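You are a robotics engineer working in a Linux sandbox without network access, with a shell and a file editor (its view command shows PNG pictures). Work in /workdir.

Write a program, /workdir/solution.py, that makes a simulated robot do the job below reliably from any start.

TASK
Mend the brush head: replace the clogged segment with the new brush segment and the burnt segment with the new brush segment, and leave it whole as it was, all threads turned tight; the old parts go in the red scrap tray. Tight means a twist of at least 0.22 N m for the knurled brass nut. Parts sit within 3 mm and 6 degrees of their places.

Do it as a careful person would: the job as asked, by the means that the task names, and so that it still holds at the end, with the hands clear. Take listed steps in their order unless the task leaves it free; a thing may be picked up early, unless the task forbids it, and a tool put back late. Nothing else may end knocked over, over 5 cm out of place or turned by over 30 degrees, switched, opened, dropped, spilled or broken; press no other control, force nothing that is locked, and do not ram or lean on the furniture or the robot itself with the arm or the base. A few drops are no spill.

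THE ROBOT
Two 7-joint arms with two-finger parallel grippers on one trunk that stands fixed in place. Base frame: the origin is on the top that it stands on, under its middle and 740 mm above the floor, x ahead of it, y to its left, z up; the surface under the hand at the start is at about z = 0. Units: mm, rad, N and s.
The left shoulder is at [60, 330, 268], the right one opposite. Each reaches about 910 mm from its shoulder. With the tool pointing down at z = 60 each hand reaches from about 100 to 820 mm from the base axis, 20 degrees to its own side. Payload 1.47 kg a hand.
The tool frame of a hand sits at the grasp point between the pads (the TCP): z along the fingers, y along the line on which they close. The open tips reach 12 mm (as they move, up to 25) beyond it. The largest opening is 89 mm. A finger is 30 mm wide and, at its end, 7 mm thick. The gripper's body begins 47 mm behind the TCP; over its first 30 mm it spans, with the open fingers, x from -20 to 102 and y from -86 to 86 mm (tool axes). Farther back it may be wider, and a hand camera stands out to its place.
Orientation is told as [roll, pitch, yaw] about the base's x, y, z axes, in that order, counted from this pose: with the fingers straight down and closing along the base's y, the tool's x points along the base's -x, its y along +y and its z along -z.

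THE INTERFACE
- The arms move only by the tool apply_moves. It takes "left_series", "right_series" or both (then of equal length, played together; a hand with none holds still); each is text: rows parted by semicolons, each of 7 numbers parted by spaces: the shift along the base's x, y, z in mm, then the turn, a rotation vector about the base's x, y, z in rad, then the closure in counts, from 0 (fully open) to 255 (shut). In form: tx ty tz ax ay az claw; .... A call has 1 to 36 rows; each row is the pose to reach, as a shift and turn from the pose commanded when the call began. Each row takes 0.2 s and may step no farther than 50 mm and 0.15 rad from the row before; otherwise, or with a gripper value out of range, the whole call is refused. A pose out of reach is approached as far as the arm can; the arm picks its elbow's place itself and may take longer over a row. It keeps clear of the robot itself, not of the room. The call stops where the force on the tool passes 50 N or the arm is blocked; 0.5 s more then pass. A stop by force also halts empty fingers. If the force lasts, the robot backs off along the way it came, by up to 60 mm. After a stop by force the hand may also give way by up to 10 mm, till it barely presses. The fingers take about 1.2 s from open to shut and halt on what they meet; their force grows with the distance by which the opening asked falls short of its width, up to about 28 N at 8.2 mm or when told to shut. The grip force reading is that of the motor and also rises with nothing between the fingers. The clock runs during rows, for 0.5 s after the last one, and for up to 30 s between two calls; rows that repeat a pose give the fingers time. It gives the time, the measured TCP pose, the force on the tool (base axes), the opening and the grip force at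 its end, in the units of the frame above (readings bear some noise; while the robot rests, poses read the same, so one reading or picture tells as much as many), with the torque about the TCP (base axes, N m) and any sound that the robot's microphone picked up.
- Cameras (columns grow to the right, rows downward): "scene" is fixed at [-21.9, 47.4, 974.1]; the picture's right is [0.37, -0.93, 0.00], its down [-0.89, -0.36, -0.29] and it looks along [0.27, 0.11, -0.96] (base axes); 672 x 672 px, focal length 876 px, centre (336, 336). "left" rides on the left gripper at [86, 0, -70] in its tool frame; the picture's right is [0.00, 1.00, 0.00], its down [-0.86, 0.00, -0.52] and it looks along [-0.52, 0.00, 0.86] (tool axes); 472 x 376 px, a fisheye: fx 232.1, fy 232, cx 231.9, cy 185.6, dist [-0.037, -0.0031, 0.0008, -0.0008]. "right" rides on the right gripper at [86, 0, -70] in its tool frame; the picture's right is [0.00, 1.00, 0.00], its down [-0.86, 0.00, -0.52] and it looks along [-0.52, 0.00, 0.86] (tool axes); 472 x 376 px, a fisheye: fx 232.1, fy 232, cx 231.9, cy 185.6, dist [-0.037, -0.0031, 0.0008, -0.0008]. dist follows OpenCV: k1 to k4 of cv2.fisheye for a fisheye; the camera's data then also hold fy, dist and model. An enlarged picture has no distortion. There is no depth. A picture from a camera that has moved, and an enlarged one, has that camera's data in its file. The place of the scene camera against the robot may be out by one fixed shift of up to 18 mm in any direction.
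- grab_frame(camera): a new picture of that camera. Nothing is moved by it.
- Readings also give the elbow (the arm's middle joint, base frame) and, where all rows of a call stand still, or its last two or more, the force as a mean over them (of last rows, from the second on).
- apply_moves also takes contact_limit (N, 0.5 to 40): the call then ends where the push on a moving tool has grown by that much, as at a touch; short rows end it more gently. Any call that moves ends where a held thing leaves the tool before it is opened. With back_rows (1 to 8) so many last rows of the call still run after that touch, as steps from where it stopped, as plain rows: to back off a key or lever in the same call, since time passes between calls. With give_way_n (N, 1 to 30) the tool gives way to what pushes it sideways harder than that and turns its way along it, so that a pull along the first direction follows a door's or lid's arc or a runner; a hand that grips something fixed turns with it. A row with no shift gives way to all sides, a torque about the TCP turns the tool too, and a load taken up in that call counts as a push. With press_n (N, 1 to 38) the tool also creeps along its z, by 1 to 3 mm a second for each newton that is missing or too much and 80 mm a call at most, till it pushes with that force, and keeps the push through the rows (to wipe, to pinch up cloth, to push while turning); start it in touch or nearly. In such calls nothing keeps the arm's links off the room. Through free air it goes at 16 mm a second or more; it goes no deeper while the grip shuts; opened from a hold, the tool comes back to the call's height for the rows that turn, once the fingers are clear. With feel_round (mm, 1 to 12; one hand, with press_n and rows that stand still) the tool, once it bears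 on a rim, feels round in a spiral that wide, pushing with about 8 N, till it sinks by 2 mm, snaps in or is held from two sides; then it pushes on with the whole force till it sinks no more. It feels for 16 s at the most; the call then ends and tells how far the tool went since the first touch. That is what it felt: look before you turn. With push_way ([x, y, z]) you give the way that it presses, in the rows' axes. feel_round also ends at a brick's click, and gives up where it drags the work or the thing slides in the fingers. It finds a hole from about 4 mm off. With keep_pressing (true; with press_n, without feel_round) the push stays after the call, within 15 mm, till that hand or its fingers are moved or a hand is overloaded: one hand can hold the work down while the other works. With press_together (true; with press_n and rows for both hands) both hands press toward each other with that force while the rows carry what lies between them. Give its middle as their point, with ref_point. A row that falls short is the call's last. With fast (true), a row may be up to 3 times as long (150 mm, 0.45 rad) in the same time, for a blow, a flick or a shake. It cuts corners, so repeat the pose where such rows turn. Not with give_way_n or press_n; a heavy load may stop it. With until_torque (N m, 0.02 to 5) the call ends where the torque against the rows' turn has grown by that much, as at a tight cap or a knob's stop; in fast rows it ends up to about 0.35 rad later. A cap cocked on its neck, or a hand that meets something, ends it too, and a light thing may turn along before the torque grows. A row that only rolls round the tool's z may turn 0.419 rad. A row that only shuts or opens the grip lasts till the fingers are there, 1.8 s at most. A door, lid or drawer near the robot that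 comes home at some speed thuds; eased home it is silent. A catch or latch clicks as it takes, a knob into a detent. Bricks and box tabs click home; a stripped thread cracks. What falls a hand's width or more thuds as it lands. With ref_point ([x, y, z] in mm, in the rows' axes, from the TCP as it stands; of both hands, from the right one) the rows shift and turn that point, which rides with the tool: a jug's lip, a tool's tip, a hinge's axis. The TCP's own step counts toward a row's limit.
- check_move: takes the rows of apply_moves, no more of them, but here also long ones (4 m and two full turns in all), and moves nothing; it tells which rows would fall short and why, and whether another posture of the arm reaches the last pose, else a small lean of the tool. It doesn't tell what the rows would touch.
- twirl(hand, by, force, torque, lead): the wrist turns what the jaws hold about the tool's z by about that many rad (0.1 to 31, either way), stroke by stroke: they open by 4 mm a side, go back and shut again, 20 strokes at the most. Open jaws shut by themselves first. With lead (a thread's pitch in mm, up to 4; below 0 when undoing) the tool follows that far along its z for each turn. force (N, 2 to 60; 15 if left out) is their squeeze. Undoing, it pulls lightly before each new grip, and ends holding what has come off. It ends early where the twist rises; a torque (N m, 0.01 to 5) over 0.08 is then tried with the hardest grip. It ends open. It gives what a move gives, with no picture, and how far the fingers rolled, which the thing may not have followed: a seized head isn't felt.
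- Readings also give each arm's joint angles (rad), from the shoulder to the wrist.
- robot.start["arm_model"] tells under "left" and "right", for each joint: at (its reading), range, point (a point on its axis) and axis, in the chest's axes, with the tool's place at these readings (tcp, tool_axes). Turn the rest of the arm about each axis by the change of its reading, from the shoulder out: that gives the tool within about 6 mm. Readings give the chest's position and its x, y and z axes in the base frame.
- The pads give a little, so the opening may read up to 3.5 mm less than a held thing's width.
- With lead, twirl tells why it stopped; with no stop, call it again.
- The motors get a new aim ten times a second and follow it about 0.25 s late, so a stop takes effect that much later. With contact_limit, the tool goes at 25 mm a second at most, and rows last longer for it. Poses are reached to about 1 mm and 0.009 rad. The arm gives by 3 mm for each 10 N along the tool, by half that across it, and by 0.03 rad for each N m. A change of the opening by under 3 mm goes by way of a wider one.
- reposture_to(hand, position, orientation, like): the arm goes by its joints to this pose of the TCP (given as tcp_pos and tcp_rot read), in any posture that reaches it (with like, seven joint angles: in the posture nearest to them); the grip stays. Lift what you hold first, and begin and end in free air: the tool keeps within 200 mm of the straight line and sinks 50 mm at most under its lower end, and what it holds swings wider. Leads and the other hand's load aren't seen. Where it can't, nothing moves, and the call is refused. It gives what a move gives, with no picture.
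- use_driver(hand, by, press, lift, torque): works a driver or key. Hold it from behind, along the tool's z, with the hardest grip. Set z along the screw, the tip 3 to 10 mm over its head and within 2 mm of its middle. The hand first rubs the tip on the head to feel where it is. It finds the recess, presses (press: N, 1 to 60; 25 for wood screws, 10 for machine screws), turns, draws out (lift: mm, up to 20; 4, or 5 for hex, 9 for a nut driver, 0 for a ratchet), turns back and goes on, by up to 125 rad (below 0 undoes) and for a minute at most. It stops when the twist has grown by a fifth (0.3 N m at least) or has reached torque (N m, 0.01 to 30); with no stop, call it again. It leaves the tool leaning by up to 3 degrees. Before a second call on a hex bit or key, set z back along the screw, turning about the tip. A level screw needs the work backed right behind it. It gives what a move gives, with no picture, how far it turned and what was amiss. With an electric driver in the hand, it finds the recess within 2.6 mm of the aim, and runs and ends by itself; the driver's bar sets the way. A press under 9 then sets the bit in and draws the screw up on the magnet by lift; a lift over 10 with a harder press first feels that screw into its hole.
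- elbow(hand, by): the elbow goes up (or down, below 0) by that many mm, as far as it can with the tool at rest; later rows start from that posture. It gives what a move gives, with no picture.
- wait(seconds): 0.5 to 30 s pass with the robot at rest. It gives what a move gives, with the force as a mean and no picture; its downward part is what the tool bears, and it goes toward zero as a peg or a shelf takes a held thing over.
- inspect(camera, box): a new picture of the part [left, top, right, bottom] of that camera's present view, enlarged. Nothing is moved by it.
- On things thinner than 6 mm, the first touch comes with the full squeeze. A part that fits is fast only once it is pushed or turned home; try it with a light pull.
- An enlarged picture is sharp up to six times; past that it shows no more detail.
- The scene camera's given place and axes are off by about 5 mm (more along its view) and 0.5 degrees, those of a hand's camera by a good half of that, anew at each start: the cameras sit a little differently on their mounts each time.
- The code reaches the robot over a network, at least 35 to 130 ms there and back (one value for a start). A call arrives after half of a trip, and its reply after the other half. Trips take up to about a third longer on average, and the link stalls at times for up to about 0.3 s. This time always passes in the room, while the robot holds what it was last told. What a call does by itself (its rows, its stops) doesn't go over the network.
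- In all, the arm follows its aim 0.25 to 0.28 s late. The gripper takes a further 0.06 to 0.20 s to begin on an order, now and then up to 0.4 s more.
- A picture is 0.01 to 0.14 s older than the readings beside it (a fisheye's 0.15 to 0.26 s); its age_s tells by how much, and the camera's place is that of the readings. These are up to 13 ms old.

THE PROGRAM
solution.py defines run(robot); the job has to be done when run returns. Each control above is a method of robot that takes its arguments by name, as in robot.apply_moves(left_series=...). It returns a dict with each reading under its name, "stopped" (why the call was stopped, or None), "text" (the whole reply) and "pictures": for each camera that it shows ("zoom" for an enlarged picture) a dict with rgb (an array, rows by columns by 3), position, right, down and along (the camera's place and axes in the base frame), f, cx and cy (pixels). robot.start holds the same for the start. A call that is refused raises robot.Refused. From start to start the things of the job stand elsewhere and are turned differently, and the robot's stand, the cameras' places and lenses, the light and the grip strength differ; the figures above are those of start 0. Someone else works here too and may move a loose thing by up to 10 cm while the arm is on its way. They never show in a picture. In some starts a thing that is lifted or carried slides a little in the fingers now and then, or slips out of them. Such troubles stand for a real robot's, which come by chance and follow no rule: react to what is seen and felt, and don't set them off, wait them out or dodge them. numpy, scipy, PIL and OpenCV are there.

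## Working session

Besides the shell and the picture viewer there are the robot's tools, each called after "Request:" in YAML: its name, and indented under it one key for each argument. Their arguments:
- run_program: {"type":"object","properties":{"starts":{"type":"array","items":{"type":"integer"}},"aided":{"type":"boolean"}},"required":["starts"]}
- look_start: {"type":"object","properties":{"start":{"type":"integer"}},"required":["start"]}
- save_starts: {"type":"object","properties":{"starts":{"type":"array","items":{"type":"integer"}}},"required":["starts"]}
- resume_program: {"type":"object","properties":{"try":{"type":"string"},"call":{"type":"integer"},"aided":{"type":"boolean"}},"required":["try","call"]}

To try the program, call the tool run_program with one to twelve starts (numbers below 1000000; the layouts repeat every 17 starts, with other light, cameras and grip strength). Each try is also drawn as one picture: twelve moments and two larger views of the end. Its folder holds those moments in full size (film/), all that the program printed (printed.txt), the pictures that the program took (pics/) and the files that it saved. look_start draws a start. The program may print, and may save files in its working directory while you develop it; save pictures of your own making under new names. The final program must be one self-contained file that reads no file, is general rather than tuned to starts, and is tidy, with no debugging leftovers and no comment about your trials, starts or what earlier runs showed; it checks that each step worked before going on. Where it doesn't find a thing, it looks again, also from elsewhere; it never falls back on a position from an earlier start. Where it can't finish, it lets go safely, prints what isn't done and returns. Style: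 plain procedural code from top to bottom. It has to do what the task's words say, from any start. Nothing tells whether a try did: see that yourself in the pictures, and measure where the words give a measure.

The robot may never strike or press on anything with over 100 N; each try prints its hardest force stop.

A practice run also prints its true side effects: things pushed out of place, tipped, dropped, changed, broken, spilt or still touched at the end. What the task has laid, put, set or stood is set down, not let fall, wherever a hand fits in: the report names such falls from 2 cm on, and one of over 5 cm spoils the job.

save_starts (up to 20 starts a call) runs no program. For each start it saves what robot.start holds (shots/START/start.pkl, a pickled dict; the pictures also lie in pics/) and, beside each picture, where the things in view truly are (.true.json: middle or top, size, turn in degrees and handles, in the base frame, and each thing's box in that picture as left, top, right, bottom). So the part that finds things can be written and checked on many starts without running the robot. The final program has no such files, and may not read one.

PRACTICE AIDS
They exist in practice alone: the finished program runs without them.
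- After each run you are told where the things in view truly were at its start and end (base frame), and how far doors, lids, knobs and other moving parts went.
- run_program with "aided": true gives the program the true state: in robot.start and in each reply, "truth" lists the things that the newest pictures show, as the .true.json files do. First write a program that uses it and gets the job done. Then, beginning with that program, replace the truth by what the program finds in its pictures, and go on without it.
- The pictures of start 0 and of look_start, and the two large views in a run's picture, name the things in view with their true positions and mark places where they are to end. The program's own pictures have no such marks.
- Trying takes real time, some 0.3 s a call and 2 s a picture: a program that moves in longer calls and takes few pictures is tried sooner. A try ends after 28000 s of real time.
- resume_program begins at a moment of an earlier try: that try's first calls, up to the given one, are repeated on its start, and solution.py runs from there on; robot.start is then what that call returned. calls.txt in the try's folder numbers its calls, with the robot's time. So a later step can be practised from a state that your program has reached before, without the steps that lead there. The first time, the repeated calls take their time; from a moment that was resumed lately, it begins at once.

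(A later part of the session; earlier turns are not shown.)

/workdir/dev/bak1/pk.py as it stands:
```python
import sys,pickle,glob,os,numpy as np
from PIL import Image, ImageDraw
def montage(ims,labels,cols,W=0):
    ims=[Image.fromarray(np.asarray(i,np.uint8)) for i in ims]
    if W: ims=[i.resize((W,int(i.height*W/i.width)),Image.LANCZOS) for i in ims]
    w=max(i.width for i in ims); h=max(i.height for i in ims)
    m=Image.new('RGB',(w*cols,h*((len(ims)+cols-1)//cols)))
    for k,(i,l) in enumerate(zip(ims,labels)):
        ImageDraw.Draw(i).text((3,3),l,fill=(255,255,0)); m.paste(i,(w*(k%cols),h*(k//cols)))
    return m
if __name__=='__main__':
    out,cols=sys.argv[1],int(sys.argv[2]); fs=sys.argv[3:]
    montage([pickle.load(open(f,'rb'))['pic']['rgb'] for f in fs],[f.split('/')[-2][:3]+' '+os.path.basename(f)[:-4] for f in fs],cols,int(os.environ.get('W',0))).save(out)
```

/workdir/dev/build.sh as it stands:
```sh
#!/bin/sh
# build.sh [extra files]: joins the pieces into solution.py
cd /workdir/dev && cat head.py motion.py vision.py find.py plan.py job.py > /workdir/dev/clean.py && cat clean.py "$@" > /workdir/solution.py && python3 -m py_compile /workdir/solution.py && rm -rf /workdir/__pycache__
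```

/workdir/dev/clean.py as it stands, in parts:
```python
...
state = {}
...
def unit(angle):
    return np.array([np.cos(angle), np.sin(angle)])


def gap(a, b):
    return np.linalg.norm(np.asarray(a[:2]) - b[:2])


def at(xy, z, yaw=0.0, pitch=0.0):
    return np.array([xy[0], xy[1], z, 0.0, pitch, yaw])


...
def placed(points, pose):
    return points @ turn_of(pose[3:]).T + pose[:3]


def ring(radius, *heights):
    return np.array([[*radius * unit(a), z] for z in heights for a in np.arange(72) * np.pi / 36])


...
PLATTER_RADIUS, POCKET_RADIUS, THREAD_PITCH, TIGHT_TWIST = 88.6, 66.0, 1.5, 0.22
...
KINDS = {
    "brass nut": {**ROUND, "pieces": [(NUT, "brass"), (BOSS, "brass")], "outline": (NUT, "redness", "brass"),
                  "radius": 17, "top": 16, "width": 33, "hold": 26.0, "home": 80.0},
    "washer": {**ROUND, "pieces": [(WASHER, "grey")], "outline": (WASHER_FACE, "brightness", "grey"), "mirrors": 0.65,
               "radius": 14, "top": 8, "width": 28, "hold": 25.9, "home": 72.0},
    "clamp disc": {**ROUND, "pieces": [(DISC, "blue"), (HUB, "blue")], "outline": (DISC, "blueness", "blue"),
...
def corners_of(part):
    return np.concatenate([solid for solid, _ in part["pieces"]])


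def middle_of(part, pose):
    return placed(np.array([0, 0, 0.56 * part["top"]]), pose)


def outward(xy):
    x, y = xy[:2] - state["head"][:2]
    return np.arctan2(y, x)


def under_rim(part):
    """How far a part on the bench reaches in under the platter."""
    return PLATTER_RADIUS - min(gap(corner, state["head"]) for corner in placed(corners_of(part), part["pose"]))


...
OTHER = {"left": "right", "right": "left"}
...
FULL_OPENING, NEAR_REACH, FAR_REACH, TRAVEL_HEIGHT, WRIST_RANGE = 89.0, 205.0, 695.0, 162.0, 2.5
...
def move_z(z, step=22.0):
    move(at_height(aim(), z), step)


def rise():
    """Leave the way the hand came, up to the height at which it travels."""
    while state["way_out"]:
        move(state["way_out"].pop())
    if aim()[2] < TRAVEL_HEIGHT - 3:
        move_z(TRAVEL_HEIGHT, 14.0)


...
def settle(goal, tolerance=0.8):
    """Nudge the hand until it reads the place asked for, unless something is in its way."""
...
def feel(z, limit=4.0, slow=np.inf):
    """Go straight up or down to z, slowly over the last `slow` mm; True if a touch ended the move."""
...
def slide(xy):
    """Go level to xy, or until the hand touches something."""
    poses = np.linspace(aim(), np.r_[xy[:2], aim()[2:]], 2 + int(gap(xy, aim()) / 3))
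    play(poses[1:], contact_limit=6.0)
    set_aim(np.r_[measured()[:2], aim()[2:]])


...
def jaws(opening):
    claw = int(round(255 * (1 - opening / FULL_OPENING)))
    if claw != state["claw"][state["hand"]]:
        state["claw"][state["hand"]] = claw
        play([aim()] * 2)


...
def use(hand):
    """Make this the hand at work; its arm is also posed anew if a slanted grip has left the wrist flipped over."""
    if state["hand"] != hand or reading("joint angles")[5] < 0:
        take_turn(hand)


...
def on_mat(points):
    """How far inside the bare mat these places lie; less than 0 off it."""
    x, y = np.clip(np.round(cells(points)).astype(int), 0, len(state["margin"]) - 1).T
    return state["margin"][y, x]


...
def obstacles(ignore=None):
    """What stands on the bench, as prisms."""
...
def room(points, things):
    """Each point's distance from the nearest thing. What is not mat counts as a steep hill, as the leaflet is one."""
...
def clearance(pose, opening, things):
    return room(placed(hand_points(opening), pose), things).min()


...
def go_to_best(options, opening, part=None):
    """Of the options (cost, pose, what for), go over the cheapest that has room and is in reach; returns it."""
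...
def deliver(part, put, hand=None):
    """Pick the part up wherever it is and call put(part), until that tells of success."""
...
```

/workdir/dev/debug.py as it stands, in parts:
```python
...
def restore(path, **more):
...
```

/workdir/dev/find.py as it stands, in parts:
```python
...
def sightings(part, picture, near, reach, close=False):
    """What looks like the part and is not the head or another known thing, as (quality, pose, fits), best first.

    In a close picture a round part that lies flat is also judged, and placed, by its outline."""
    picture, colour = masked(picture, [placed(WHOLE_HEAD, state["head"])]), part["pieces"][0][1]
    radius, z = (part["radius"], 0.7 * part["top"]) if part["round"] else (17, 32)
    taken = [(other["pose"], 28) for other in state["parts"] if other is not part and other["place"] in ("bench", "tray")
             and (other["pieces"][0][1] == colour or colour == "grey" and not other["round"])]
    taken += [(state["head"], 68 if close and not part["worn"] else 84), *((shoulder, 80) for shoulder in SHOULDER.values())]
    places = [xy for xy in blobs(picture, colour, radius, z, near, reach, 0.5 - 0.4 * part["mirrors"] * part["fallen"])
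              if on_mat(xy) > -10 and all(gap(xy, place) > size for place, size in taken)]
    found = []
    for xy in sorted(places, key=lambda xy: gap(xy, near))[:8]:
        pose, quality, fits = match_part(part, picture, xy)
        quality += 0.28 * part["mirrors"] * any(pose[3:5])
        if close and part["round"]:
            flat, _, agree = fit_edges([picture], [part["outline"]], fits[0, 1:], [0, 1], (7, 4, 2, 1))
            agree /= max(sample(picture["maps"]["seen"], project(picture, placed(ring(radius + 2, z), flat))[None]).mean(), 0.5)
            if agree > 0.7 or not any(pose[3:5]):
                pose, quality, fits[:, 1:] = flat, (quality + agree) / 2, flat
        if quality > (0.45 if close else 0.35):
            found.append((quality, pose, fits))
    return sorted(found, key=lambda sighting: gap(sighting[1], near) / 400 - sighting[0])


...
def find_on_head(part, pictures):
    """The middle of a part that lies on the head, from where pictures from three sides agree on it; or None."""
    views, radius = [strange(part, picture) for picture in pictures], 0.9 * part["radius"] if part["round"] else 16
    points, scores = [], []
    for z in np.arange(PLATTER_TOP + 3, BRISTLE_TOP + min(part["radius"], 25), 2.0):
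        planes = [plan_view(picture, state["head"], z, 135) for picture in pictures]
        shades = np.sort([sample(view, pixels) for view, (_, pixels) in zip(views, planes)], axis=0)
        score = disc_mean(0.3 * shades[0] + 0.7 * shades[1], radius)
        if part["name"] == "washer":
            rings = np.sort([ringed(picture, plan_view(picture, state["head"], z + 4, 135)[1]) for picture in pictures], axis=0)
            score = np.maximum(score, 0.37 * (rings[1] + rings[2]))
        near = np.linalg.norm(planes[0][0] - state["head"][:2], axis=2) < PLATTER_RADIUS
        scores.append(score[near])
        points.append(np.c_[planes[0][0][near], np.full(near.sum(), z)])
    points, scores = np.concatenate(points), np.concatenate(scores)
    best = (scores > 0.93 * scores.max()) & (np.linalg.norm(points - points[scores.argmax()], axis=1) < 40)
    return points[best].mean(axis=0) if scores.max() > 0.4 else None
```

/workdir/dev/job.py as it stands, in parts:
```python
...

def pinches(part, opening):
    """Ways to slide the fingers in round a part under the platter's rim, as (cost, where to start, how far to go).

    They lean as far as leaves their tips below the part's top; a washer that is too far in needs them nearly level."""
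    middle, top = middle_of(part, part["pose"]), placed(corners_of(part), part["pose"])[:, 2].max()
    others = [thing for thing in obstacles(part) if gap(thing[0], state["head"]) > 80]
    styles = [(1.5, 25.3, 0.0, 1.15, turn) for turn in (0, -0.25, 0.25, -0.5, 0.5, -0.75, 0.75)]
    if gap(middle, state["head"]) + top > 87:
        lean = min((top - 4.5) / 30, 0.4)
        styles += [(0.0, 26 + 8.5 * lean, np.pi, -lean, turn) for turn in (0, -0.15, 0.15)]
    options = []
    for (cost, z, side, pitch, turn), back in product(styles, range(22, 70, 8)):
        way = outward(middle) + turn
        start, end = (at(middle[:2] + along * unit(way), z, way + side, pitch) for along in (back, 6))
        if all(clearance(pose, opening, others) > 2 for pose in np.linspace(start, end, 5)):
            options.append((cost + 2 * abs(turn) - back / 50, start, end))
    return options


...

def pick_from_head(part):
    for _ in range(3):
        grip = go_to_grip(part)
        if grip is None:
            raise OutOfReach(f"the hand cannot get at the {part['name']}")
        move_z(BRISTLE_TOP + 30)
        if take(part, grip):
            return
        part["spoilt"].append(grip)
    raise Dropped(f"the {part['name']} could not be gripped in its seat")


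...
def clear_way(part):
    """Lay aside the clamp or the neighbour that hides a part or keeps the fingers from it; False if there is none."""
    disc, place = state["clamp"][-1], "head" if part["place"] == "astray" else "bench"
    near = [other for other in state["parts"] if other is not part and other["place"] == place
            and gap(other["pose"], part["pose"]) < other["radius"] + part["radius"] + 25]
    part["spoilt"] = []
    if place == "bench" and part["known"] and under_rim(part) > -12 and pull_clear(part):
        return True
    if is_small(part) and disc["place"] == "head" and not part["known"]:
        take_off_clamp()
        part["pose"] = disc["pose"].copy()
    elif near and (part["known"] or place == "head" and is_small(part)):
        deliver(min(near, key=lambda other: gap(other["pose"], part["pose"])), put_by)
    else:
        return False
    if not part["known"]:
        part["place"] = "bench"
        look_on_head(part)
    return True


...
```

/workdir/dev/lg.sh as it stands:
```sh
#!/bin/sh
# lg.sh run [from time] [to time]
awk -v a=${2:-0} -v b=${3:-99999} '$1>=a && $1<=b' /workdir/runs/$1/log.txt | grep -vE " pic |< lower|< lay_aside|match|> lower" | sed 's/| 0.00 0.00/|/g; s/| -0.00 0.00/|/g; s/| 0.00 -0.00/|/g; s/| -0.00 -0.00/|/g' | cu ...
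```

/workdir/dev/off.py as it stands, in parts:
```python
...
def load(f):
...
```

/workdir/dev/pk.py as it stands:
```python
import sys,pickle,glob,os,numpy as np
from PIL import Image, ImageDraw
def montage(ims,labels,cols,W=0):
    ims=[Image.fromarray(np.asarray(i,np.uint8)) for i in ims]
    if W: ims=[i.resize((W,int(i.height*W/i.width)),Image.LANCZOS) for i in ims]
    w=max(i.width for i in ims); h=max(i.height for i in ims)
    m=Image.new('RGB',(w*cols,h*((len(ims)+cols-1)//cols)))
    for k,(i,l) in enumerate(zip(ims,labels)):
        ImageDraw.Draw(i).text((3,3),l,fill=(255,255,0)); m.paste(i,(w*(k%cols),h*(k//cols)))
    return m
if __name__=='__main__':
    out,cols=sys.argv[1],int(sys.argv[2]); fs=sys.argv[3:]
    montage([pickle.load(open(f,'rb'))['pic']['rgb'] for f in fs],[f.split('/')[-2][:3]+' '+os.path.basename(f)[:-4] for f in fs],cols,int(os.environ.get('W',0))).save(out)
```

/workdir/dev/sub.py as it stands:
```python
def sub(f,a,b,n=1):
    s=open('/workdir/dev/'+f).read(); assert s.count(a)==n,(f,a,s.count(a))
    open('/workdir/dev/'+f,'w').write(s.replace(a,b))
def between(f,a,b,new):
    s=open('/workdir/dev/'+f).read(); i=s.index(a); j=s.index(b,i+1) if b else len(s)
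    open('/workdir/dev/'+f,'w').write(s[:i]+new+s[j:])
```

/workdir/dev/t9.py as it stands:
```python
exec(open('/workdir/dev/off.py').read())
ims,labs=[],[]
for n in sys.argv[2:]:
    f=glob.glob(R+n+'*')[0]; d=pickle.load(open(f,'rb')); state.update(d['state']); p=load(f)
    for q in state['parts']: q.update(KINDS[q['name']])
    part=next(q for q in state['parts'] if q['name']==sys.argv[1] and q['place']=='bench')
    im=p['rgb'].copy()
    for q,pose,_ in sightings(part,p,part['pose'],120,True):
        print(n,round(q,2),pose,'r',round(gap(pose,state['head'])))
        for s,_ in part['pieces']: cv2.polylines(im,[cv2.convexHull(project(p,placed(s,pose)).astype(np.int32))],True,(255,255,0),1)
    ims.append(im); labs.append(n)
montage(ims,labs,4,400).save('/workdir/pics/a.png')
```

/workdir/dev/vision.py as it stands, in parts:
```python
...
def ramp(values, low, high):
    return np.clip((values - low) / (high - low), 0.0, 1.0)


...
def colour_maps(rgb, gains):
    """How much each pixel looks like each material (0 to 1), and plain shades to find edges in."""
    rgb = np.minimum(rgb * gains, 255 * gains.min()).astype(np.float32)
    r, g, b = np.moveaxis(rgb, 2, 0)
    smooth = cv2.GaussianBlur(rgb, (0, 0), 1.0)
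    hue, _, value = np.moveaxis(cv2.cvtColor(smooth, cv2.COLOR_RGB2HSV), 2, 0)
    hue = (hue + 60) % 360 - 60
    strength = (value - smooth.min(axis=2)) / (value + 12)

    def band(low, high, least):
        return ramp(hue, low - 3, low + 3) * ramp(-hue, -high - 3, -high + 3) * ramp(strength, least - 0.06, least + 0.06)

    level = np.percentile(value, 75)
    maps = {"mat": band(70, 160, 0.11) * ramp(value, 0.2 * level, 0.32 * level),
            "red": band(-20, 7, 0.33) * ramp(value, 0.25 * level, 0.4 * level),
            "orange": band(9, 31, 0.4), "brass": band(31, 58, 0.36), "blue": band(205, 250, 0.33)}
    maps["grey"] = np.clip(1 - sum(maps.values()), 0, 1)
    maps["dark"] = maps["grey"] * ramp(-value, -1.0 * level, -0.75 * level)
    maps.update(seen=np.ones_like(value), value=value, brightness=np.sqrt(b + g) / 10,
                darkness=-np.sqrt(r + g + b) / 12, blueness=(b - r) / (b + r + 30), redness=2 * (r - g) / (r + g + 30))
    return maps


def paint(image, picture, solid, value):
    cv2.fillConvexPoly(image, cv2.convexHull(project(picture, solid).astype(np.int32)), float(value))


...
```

```bash
cd /workdir; grep -v "check_move\|fit_edges" runs/045_start5017/log.txt | cut -c1-170; W=470 python3 dev/pk.py pics/a.png 3 runs/045_start5017/*.pkl
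```

```text
  372 go_to_best 24 -> [634.0 205.3 170.0 | 0.00 0.00 3.70] wrist 0.8 span 587
  372 pic 1 look_closely
  372 sightings match ((0.59, [530.0 144.2 14.0 | 1.57 0.00 1.18]), (0.64, [487.3 77.6 0.0 | 0.00 0.00 0.00]))
  372 locate washer True [530.0 144.2 14.0 | 1.57 0.00 1.18] TRUE-err [44.0, 67.2] z4.0 dyaw 80.5
  375 go_to_best 24 -> [594.1 274.3 170.0 | 0.00 0.00 3.70] wrist 0.7 span 537
  375 pic 2 look_closely
  375 sightings match ()
  375 locate washer False [530.0 144.2 14.0 | 1.57 0.00 1.18] TRUE-err [44.0, 67.2] z4.0 dyaw 80.5
  380 go_to_best 24 -> [321.3 319.4 170.0 | 0.00 0.00 5.27] wrist 2.2 span 262
  380 pic 3 look_closely
  380 sightings match ()
  380 locate washer False [530.0 144.2 14.0 | 1.57 0.00 1.18] TRUE-err [44.0, 67.2] z4.0 dyaw 80.5
  383 go_to_best 24 -> [281.4 250.2 170.0 | 0.00 0.00 5.27] wrist 2.5 span 235
  383 pic 4 look_closely
  383 sightings match ()
  383 locate washer False [530.0 144.2 14.0 | 1.57 0.00 1.18] TRUE-err [44.0, 67.2] z4.0 dyaw 80.5
  398 go_to_best 24 -> [276.2 -11.9 170.0 | 0.00 0.00 6.84] wrist -1.6 span 404
  398 pic 5 look_closely
  398 sightings match ((0.48, [363.8 126.2 0.0 | 0.00 0.00 0.00]))
  398 locate washer True [363.8 126.2 0.0 | 0.00 0.00 0.00] TRUE-err [-122.2, 49.2] z4.0 dyaw 13.0
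  402 go_to_best 24 -> [443.1 -74.4 170.0 | 0.00 0.00 1.34] wrist -1.0 span 557
  402 pic 6 look_closely
  402 sightings match ((0.82, [521.2 32.4 14.0 | 1.57 0.00 0.52]), (0.67, [485.4 76.2 0.0 | 0.00 0.00 0.00]))
  402 locate washer True [521.2 32.4 14.0 | 1.57 0.00 0.52] TRUE-err [35.2, -44.6] z4.0 dyaw 43.0
  402 > stand_back
```

View /workdir/pics/a.png

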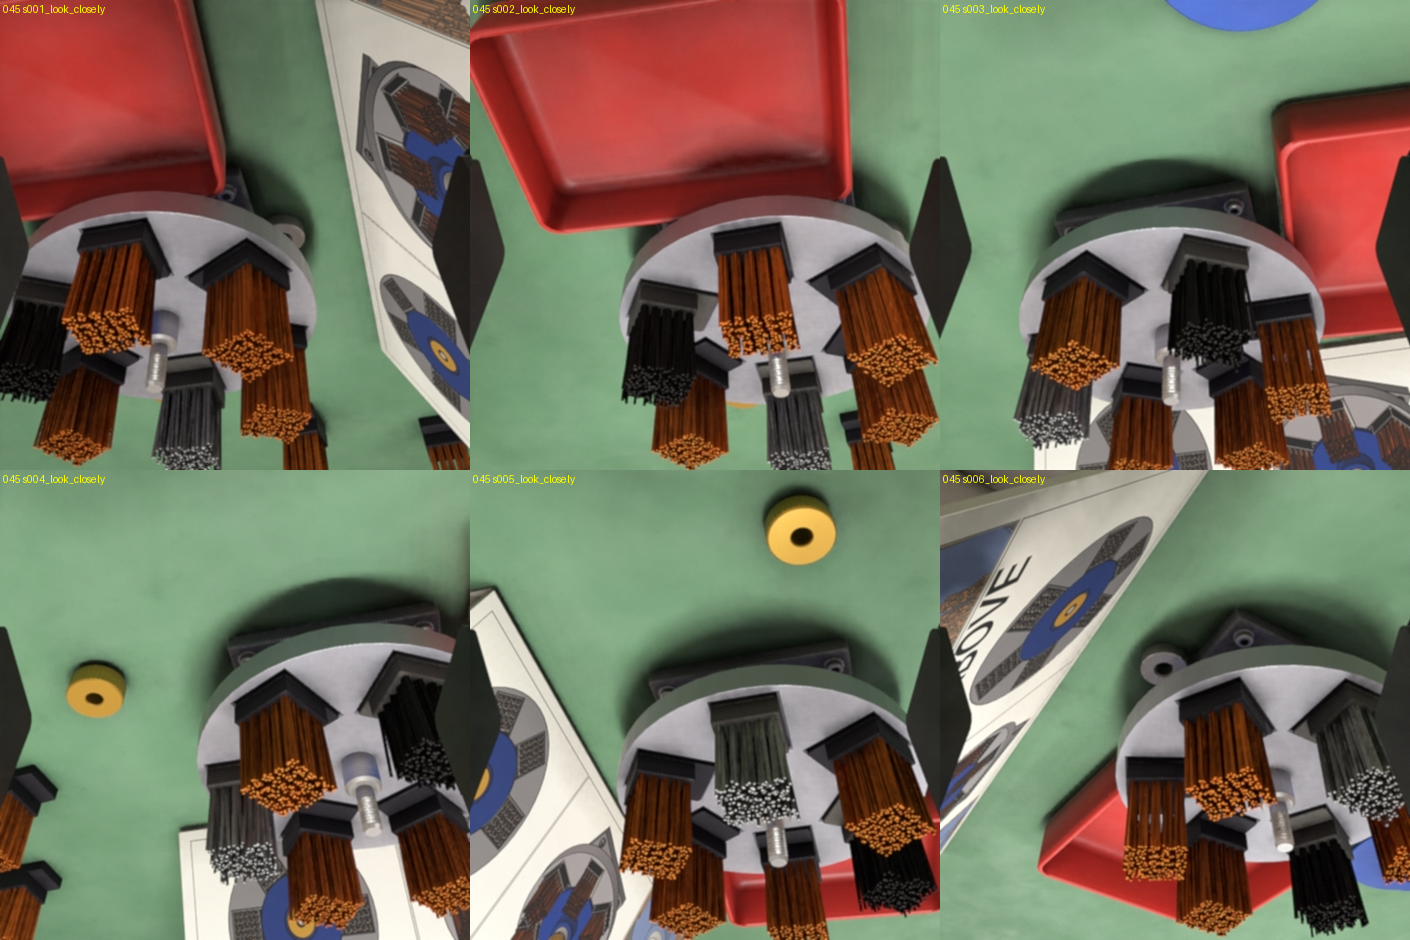

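```bash
cd /workdir/dev; python3 - <<'E'
from sub import *
sub('vision.py','''    maps.update(seen=''','''    maps["black"] = ramp(-value, -0.6 * level, -0.45 * level)
    maps.update(seen=''')
sub('find.py','''    radius, z = (part["radius"], 0.7''','''    if part["name"] == "washer":
        # The head's foot plate is grey too, but far darker.
        plate = np.zeros_like(picture["maps"]["seen"])
        paint(plate, picture, placed(ring(PLATTER_RADIUS + 2, 0, 12), state["head"]), 1)
        picture["maps"]["grey"] *= 1 - plate * picture["maps"]["black"]
    radius, z = (part["radius"], 0.7''')
E
./build.sh; sed -i "s/part=next(q for q in state\['parts'\] if q\['name'\]==sys.argv\[1\] and q\['place'\]=='bench')/part=next(q for q in state['parts'] if q['name']==sys.argv[1]); part['fallen']=True; part['pose']=part['pose'] if '045' not in n else state['head']/" t9.py; for k in 'burnt segment' 'brass nut' 'good segment' 'clamp disc'; do echo $k; python3 t9.py "$k" 045_start5017/s00{1,2,3,4,5,6}; done;  python3 t9.py washer 030_start5016/s015 030_start5021/s009 028_start5004/s009 028_start5010/s009 030_start5017/s009 030_start5017/s013 045_start5017/s00{1,2,3,4,5,6}
```

```text
burnt segment
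045_start5017/s001 0.67 [527.73  24.38  49.     3.14   0.     1.05] r 141
045_start5017/s001 0.62 [555.47  56.42  49.     3.14   0.     0.79] r 142
brass nut
good segment
clamp disc
045_start5017/s001 0.6 [487.32  77.66   0.     0.     0.     0.  ] r 75
045_start5017/s006 0.81 [519.73  31.14  14.     1.57   0.     0.52] r 131
045_start5017/s006 0.63 [485.52  76.21   0.     0.     0.     0.  ] r 75
045_start5017/s006 0.57 [542.73  47.18  14.     1.57   0.     0.  ] r 136
```

View /workdir/pics/a.png

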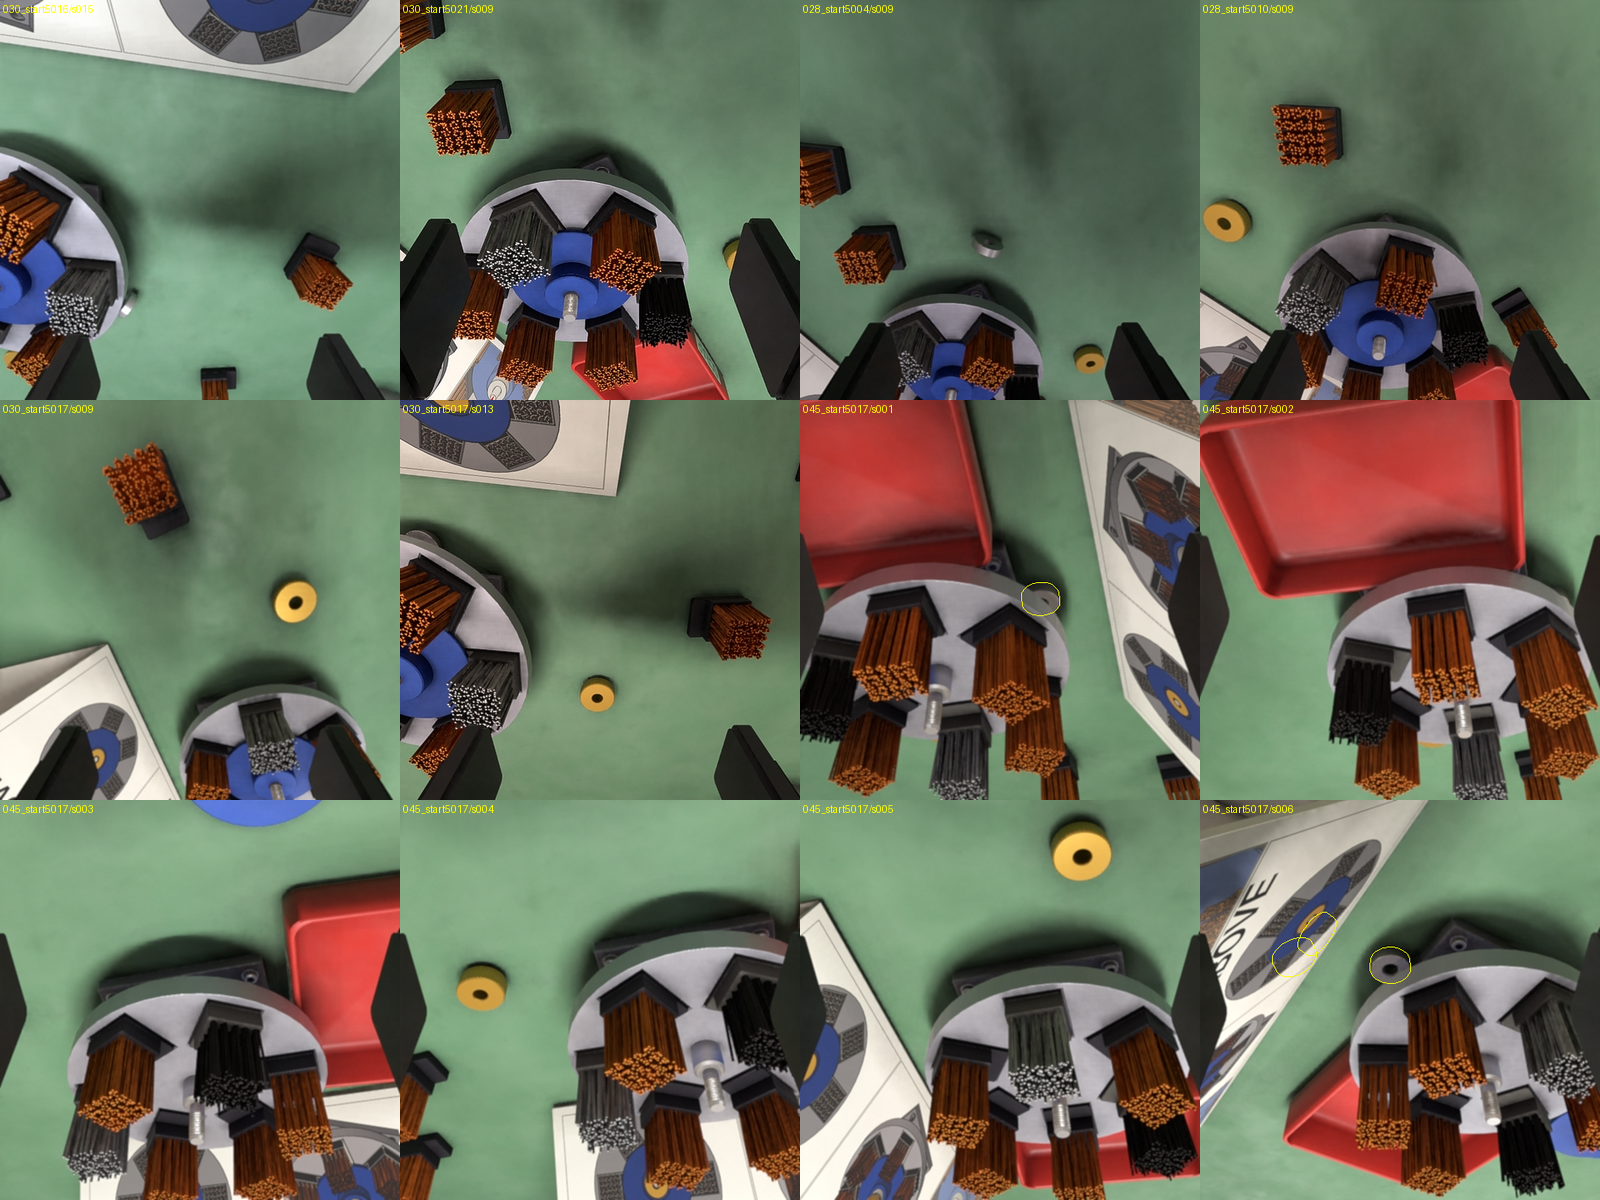

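```bash
cd /workdir/dev; python3 - <<'E'
from sub import *
sub('find.py','''        if quality > (0.45 if close else 0.35):''','''        if quality > (0.45 if close else 0.35) and on_mat(middle_of(part, pose)) > (0 if close else -10):''')
E
./build.sh; for k in 'burnt segment' washer; do echo $k; python3 t9.py "$k" 045_start5017/s00{1,6}; done; cat > t10.py <<'E'
exec(open('/workdir/dev/off.py').read())
_mp=match_part
def match_part(part,picture,xy):
    r=_mp(part,picture,xy); print('  cand',xy,r[0],round(r[1],2),'on_mat',on_mat(xy)); return r
for n in sys.argv[2:]:
    f=glob.glob(R+n+'*')[0]; d=pickle.load(open(f,'rb')); state.update(d['state']); p=load(f)
    for q in state['parts']: q.update(KINDS[q['name']])
    part=next(q for q in state['parts'] if q['name']==sys.argv[1] and q['place']=='bench')
    print(n,part['pose'],part['fallen'],[t['centre'] for t in d['truth'] or [] if sys.argv[1].split()[-1] in t['name']])
    print([(round(q,2),pose) for q,pose,_ in sightings(part,p,part['pose'],120,True)])
E
python3 t10.py washer 028_start5004/s009 030_start5016/s015; timeout 560 python3 t3.py '0[23][0689]' > /tmp/t3.txt;  diff <(cut -d' ' -f1-4 /tmp/t3old.txt) <(cut -d' ' -f1-4 /tmp/t3.txt)
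```

```text
burnt segment
washer
045_start5017/s001 0.6 [487.32  77.66   0.     0.     0.     0.  ] r 75
045_start5017/s006 0.63 [485.52  76.21   0.     0.     0.     0.  ] r 75
028_start5004/s009 [212.3  60.3   0.    0.    0.    0. ] True [[235.0, 54.0, 13.0]]
  cand [241.87  55.16] [231.91  54.68  14.     1.57   0.     1.44] 0.2 on_mat 196.16319736382766
[]
030_start5016/s015 [355.7   2.1   0.    0.    0.    0. ] True [[341.0, 112.0, 13.0]]
  cand [331.7 119.1] [337.7 125.1   0.    0.    0.    0. ] 0.37 on_mat 214.96046148071045
  cand [ 420.92 -100.81] [ 407.92 -116.81    0.      0.      0.      0.  ] 0.36 on_mat -8.94427190999916
  cand [470.99 -50.61] [458.99 -66.61   0.     0.     0.     0.  ] 0.3 on_mat -5.656854249492381
[]
1c1
< 704 of 811
---
> 702 of 811
4c4
< clamp disc 63 rms
---
> clamp disc 64 rms
19d18
< 026_start51/s042_pick clamp disc False
66a66
> 030_start5016/s009_look washer True None
106a107,108
> 036_start6007/s033_look brass nut True
> 036_start6007/s039_look brass nut True
```

```bash
cd /workdir/dev; python3 t10.py washer 030_start5016/s009; python3 t9.py washer 030_start5016/s009; cat > expa.py <<'E'
RES, NAME = '036_start6009/s022', 'good segment'
E
cat > exp8.py <<'E'

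def mend(to_do):
    P = restore(RES); state['held'] = None; state.setdefault('way_out', [])
    for q in state['parts']: q.setdefault('spoilt', [])
    part = next(q for q in state['parts'] if q['name'] == NAME and q['fallen']); part['known'] = False
    deliver(part, put_by)
E
./build.sh debug.py exp8.py expa.py
```

```text
030_start5016/s009 [355.7   2.1   0.    0.    0.    0. ] True [[341.0, 112.0, 13.0]]
  cand [346.7 117.6] [338.7  109.6   14.     1.57   0.     1.57] 0.54 on_mat 203.64675298172568
  cand [464.85 -62.84] [449.85 -78.84   0.     0.     0.     0.  ] 0.19 on_mat -8.94427190999916
[(np.float32(0.73), array([338.7 , 109.6 ,  14.  ,   1.57,   0.  ,   1.57]))]
030_start5016/s009 0.73 [338.7  109.6   14.     1.57   0.     1.57] r 99
```

View /workdir/pics/a.png

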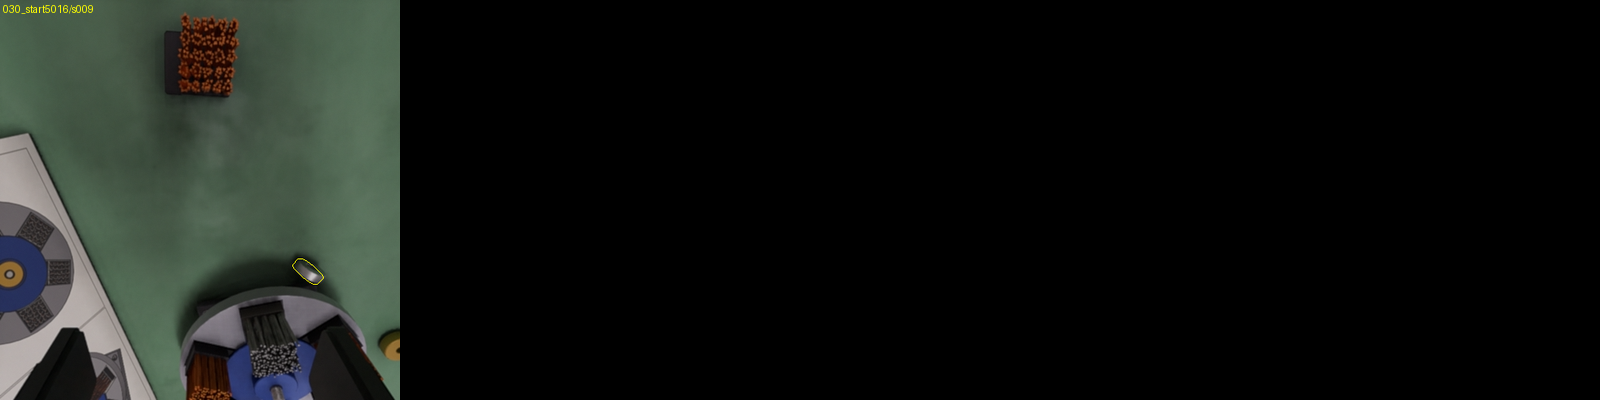

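Request:
resume_program:
  try: "036_start6009"
  call: 199
  aided: true

```text
start 6009: the program ran to its end; ended at 397 s after 12 calls; force stops 0; side effects: none; picture: runs/046_start6009/film.png
truly, at the start (base frame, mm): brush segment middle [175.0, 109.0, 26.0], turned 39.0 degrees; brush segment middle [309.0, -68.0, 72.0], turned -75.0 degrees; brush segment middle [351.0, -26.0, 72.0], turned -15.0 degrees; brush segment middle [336.0, 32.0, 72.0], turned 45.0 degrees; brush segment middle [164.0, -59.0, 26.0], turned -85.0 degrees; brush segment middle [236.0, 5.0, 72.0], turned 165.0 degrees; clamp disc middle [293.0, -11.0, 63.0], turned -135.0 degrees; steel washer middle [293.0, -11.0, 76.0], turned -135.0 degrees; knurled brass nut middle [293.0, -11.0, 88.0], turned -135.0 degrees; clogged segment middle [251.0, -53.0, 72.0], turned -135.0 degrees; burnt segment middle [278.0, 47.0, 72.0], turned 105.0 degrees; red scrap tray top [463.0, 131.0, 4.0], turned -135.0 degrees; leaflet middle [492.0, -158.0, 133.0], turned -132.0 degrees; scrap tray middle [463.0, 131.0, 18.0], turned -135.0 degrees
truly, at the end (base frame, mm): brush segment middle [175.0, 109.0, 26.0], turned 39.0 degrees; brush segment middle [309.0, -68.0, 72.0], turned -75.0 degrees; brush segment middle [351.0, -26.0, 72.0], turned -15.0 degrees; brush segment middle [336.0, 32.0, 72.0], turned 45.0 degrees; brush segment middle [216.0, -94.0, 17.0], turned -128.0 degrees; brush segment middle [236.0, 5.0, 72.0], turned 165.0 degrees; clamp disc middle [333.0, 237.0, 9.0], turned -109.0 degrees; steel washer middle [126.0, 29.0, 4.0], turned -135.0 degrees; knurled brass nut middle [270.0, 141.0, 8.0], turned -30.0 degrees; clogged segment middle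 [482.0, 152.0, 30.0], turned -135.0 degrees; burnt segment middle [278.0, 47.0, 72.0], turned 105.0 degrees; red scrap tray top [463.0, 131.0, 4.0], turned -135.0 degrees; leaflet middle [492.0, -158.0, 133.0], turned -132.0 degrees
Making room, as the good segment could not be found and picked up.
Stopped: the good segment could not be found and picked up. Not done: take off nut, washer and clamp disc; replace the clogged segment; replace the burnt segment; put disc, washer and nut back and turn the nut tight; put the old segments in the scrap tray.
sim time 397
```

```bash
cd /workdir; W=170 dev/lg.sh 046_start6009 0 720 | grep -v "check_move\|take_turn" | head -40
```

```text
  380 > pick_from_bench good segment left
  380  > search good segment
  382   go_to_best 24 -> [165.6 -66.8 170.0 | 0.07] wrist -1.8 span 411
  382   locate good segment True [192.4 -83.8 16.0 | 0.00 1.56 5.63] TRUE-err [-19.9, 14.9] z17.0 dyaw 90.5
  382  < search True
  382  go_to_best 11 -> None 
  392  go_to_best 11 -> None 
  397  go_to_best 11 -> None 
  397 ! pick_from_bench HemmedIn the good segment could not be found and picked up
  397 > clear_way good segment
  397 < clear_way False
  397 > stand_back
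```

```bash
cd /workdir/dev; python3 - <<'E'
from sub import *
between('job.py','def pinches(part','def pick_from_head','''def pinches(part, direction, opening):
    """Ways to slide the fingers in round a part from about that direction, as (cost, where to start, how far to go).

    To get under the platter they lean as far as leaves their tips below the part's top, or lie nearly level."""
    middle, top = middle_of(part, part["pose"]), placed(corners_of(part), part["pose"])[:, 2].max()
    others = [thing for thing in obstacles(part) if gap(thing[0], state["head"]) > 80]
    styles = [(1.5, 25.3, 0.0, 1.15, turn) for turn in (0, -0.25, 0.25, -0.5, 0.5, -0.75, 0.75)]
    if gap(middle, state["head"]) + top > 87:
        lean = min((top - 4.5) / 30, 0.4) * (gap(middle, state["head"]) < 100)
        styles += [(0.0, 26 + 8.5 * lean, np.pi, -lean, turn) for turn in (0, -0.15, 0.15)]
    options = []
    for (cost, z, side, pitch, turn), back in product(styles, range(22, 70, 8)):
        way = direction + turn
        start, end = (at(middle[:2] + along * unit(way), z, way + side, pitch) for along in (back, 6))
        if all(clearance(pose, opening, others) > 2 for pose in np.linspace(start, end, 5)):
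            options.append((cost + 2 * abs(turn) - back / 50, start, end))
    return options


def pull_clear(part):
    """Draw a part out from under the platter or away from a wall; False if neither hand can get there."""
    middle = middle_of(part, part["pose"])
    free = room(ring(45, 0) + [*middle[:2], 0], obstacles(part))
    direction = outward(middle) if under_rim(part) > -22 else free.argmax() * 2 * np.pi / len(free)
    across = placed(corners_of(part), part["pose"])[:, :2] @ unit(direction + np.pi / 2)
    opening = min(np.ptp(across) + 16, FULL_OPENING)
    for hand in (state["main"], OTHER[state["main"]]):
        use(hand)
        start, end = go_to_best(pinches(part, direction, opening), opening, part)
        if start is not None:
            jaws(opening)
            move_z(90)
            if not feel(start[2], 5.0, 8):
                settle(start, 0.6)
                slide(end)
                jaws(0)
                slide(start)
                jaws(opening)
            rise()
            part.update(known=False, fallen=True, scores=0.0)
            return True
    return False


''')
sub('job.py','''    if place == "bench" and part["known"] and under_rim(part) > -12 and pull_clear(part):
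        return True
''','''    loose = place == "bench" and part["known"] and part is not disc
    if loose and (under_rim(part) > -22 or not near) and pull_clear(part):
        return True
''')
E
./build.sh debug.py exp8.py expa.py
```

```text
(no output)
```

Request:
resume_program:
  try: "036_start6009"
  call: 199
  aided: true

```text
start 6009: the program ran to its end; ended at 486 s after 57 calls; force stops 0; side effects: none; picture: runs/047_start6009/film.png
truly, at the start (base frame, mm): brush segment middle [175.0, 109.0, 26.0], turned 39.0 degrees; brush segment middle [309.0, -68.0, 72.0], turned -75.0 degrees; brush segment middle [351.0, -26.0, 72.0], turned -15.0 degrees; brush segment middle [336.0, 32.0, 72.0], turned 45.0 degrees; brush segment middle [164.0, -59.0, 26.0], turned -85.0 degrees; brush segment middle [236.0, 5.0, 72.0], turned 165.0 degrees; clamp disc middle [293.0, -11.0, 63.0], turned -135.0 degrees; steel washer middle [293.0, -11.0, 76.0], turned -135.0 degrees; knurled brass nut middle [293.0, -11.0, 88.0], turned -135.0 degrees; clogged segment middle [251.0, -53.0, 72.0], turned -135.0 degrees; burnt segment middle [278.0, 47.0, 72.0], turned 105.0 degrees; red scrap tray top [463.0, 131.0, 4.0], turned -135.0 degrees; leaflet middle [492.0, -158.0, 133.0], turned -132.0 degrees; scrap tray middle [463.0, 131.0, 18.0], turned -135.0 degrees
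truly, at the end (base frame, mm): brush segment middle [175.0, 109.0, 26.0], turned 39.0 degrees; brush segment middle [309.0, -68.0, 72.0], turned -75.0 degrees; brush segment middle [351.0, -26.0, 72.0], turned -15.0 degrees; brush segment middle [336.0, 32.0, 72.0], turned 45.0 degrees; brush segment middle [130.0, -71.0, 26.0], turned 30.0 degrees; brush segment middle [236.0, 5.0, 72.0], turned 165.0 degrees; clamp disc middle [333.0, 237.0, 9.0], turned -109.0 degrees; steel washer middle [126.0, 29.0, 4.0], turned -135.0 degrees; knurled brass nut middle [270.0, 141.0, 8.0], turned -30.0 degrees; clogged segment middle [482.0, 152.0, 30.0], turned -135.0 degrees; burnt segment middle [278.0, 47.0, 72.0], turned 105.0 degrees; red scrap tray top [463.0, 131.0, 4.0], turned -135.0 degrees
Making room, as the good segment could not be found and picked up.
While standing back: the left hand cannot reach where it has to go.
sim time 486
```

```bash
cd /workdir; W=170 dev/lg.sh 047_start6009 0 720 | grep -v "check_move\|take_turn" | tail -n +9 | head -40
```

```text
  397 ! pick_from_bench HemmedIn the good segment could not be found and picked up
  397 > clear_way good segment
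  397  > pull_clear good segment
  404   go_to_best 60 -> [176.1 -149.5 26.0 | 0.87] wrist -0.9 span 493
  410   feel 26.00 5.00 8 -> False z 25.80 F [0.3, -0.5, 0.3] op 69.80
  415   slide [212.2 -106.8 26.0 | 0.87] -> [212.7 -106.9 26.1 | 0.87] r 125.33 F [-0.2, 0.3, 1.0] op 69.80
  421   slide [176.1 -149.5 26.0 | 0.87] -> [175.8 -149.0 25.9 | 0.86] r 181.31 F [0.4, -0.5, 0.1] op 52.90
  427  < pull_clear True
  427 < clear_way True
  427 > pick_from_bench good segment left
  427  > search good segment
  430   go_to_best 24 -> [192.6 -84.1 170.0 | 0.87] wrist -1.0 span 435
  430   locate good segment True [159.7 -130.6 17.0 | -1.57 0.00 4.06] TRUE-err [-19.5, 14.0] z17.0 dyaw 2.5
  430  < search True
  439  go_to_best 11 -> [195.9 -158.4 29.0 | 0.00 0.95 -0.65] wrist -2.5 span 507
  442  locate good segment True [158.3 -128.9 17.0 | -1.57 0.00 4.06] TRUE-err [-20.8, 15.7] z17.0 dyaw 2.5
  447  feel 29.50 5.00 8 -> False z 42.00 F [-0.6, -0.9, 0.0] op 61.70
  448  REPLY apply_moves {} stopped= stopped in row 1 (left hand): the arm was blocked (hand on something outside); the commanded pose is now the measured one | the left 
  454  close_on good segment True op 30.70 [195.1 -157.0 29.1 | -0.04 0.91 -0.69] wrist -2.53
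  454 > lay_aside good segment left
  469  go_to_best 96 -> [141.1 -76.3 44.7 | 0.00 -0.62 2.09] wrist 0.3 span 414
  475   feel 19.68 4.00 41 -> True z 48.50 F [0.7, 0.1, 1.1] op 30.50
  479   let_go good segment bench [135.1 -65.9 -1.0 | 0.52]
  479 > stand_back
  483  REPLY apply_moves {} stopped= None | hardest press of base, trunk or arm so far: 51 N / stops so far: 1
  485  REPLY apply_moves {} stopped= None | hardest press of base, trunk or arm so far: 51 N / stops so far: 1
```

```bash
cd /workdir; grep -E "^  4(3[0-9]|4[0-9]|5[0-9]|7[0-9]|8[0-9])" runs/047_start6009/log.txt | cut -c1-520 | grep -v "pic\|match"; ls runs/047_start6009/film; python3 - <<'E'
from PIL import Image
import glob
fs=sorted(glob.glob('/workdir/runs/047_start6009/film/*'))[-6:]
m=Image.new('RGB',(500*3,500*2))
for k,f in enumerate(fs): m.paste(Image.open(f).resize((500,500)),(500*(k%3),500*(k//3)))
m.save('/workdir/pics/a.png')
E
```

```text
  430   go_to_best 24 -> [192.6 -84.1 170.0 | 0.00 0.00 0.87] wrist -1.0 span 435
  430   locate good segment True [159.7 -130.6 17.0 | -1.57 0.00 4.06] TRUE-err [-19.5, 14.0] z17.0 dyaw 2.5
  430  < search True
  439  go_to_best 11 -> [195.9 -158.4 29.0 | 0.00 0.95 -0.65] wrist -2.5 span 507
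  442  locate good segment True [158.3 -128.9 17.0 | -1.57 0.00 4.06] TRUE-err [-20.8, 15.7] z17.0 dyaw 2.5
  447  feel 29.50 5.00 8 -> False z 42.00 F [-0.6, -0.9, 0.0] op 61.70
  448  REPLY apply_moves {} stopped= stopped in row 1 (left hand): the arm was blocked (hand on something outside); the commanded pose is now the measured one | the left wrist leant on something, up to 51 N / hardest press of base, trunk or arm so far: 51 N / stops so far: 1
  454  close_on good segment True op 30.70 [195.1 -157.0 29.1 | -0.04 0.91 -0.69] wrist -2.53
  454 > lay_aside good segment left
  475   feel 19.68 4.00 41 -> True z 48.50 F [0.7, 0.1, 1.1] op 30.50
  479   let_go good segment bench [135.1 -65.9 -1.0 | 0.00 0.00 0.52]
  479  < lower True
  479 < lay_aside True
  479 > stand_back
  481  check_move: left hand would fall short: row 7 (row 7: the arm would meet the other arm; short by 7.0 mm and 0.0 rad; no clear posture reaches 
  483  REPLY apply_moves {} stopped= None | hardest press of base, trunk or arm so far: 51 N / stops so far: 1
  485  REPLY apply_moves {} stopped= None | hardest press of base, trunk or arm so far: 51 N / stops so far: 1
00_379s.png
01_379s.png
02_401s.png
03_401s.png
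04_424s.png
05_424s.png
06_447s.png
07_447s.png
08_475s.png
09_475s.png
10_486s.png
11_486s.png
```

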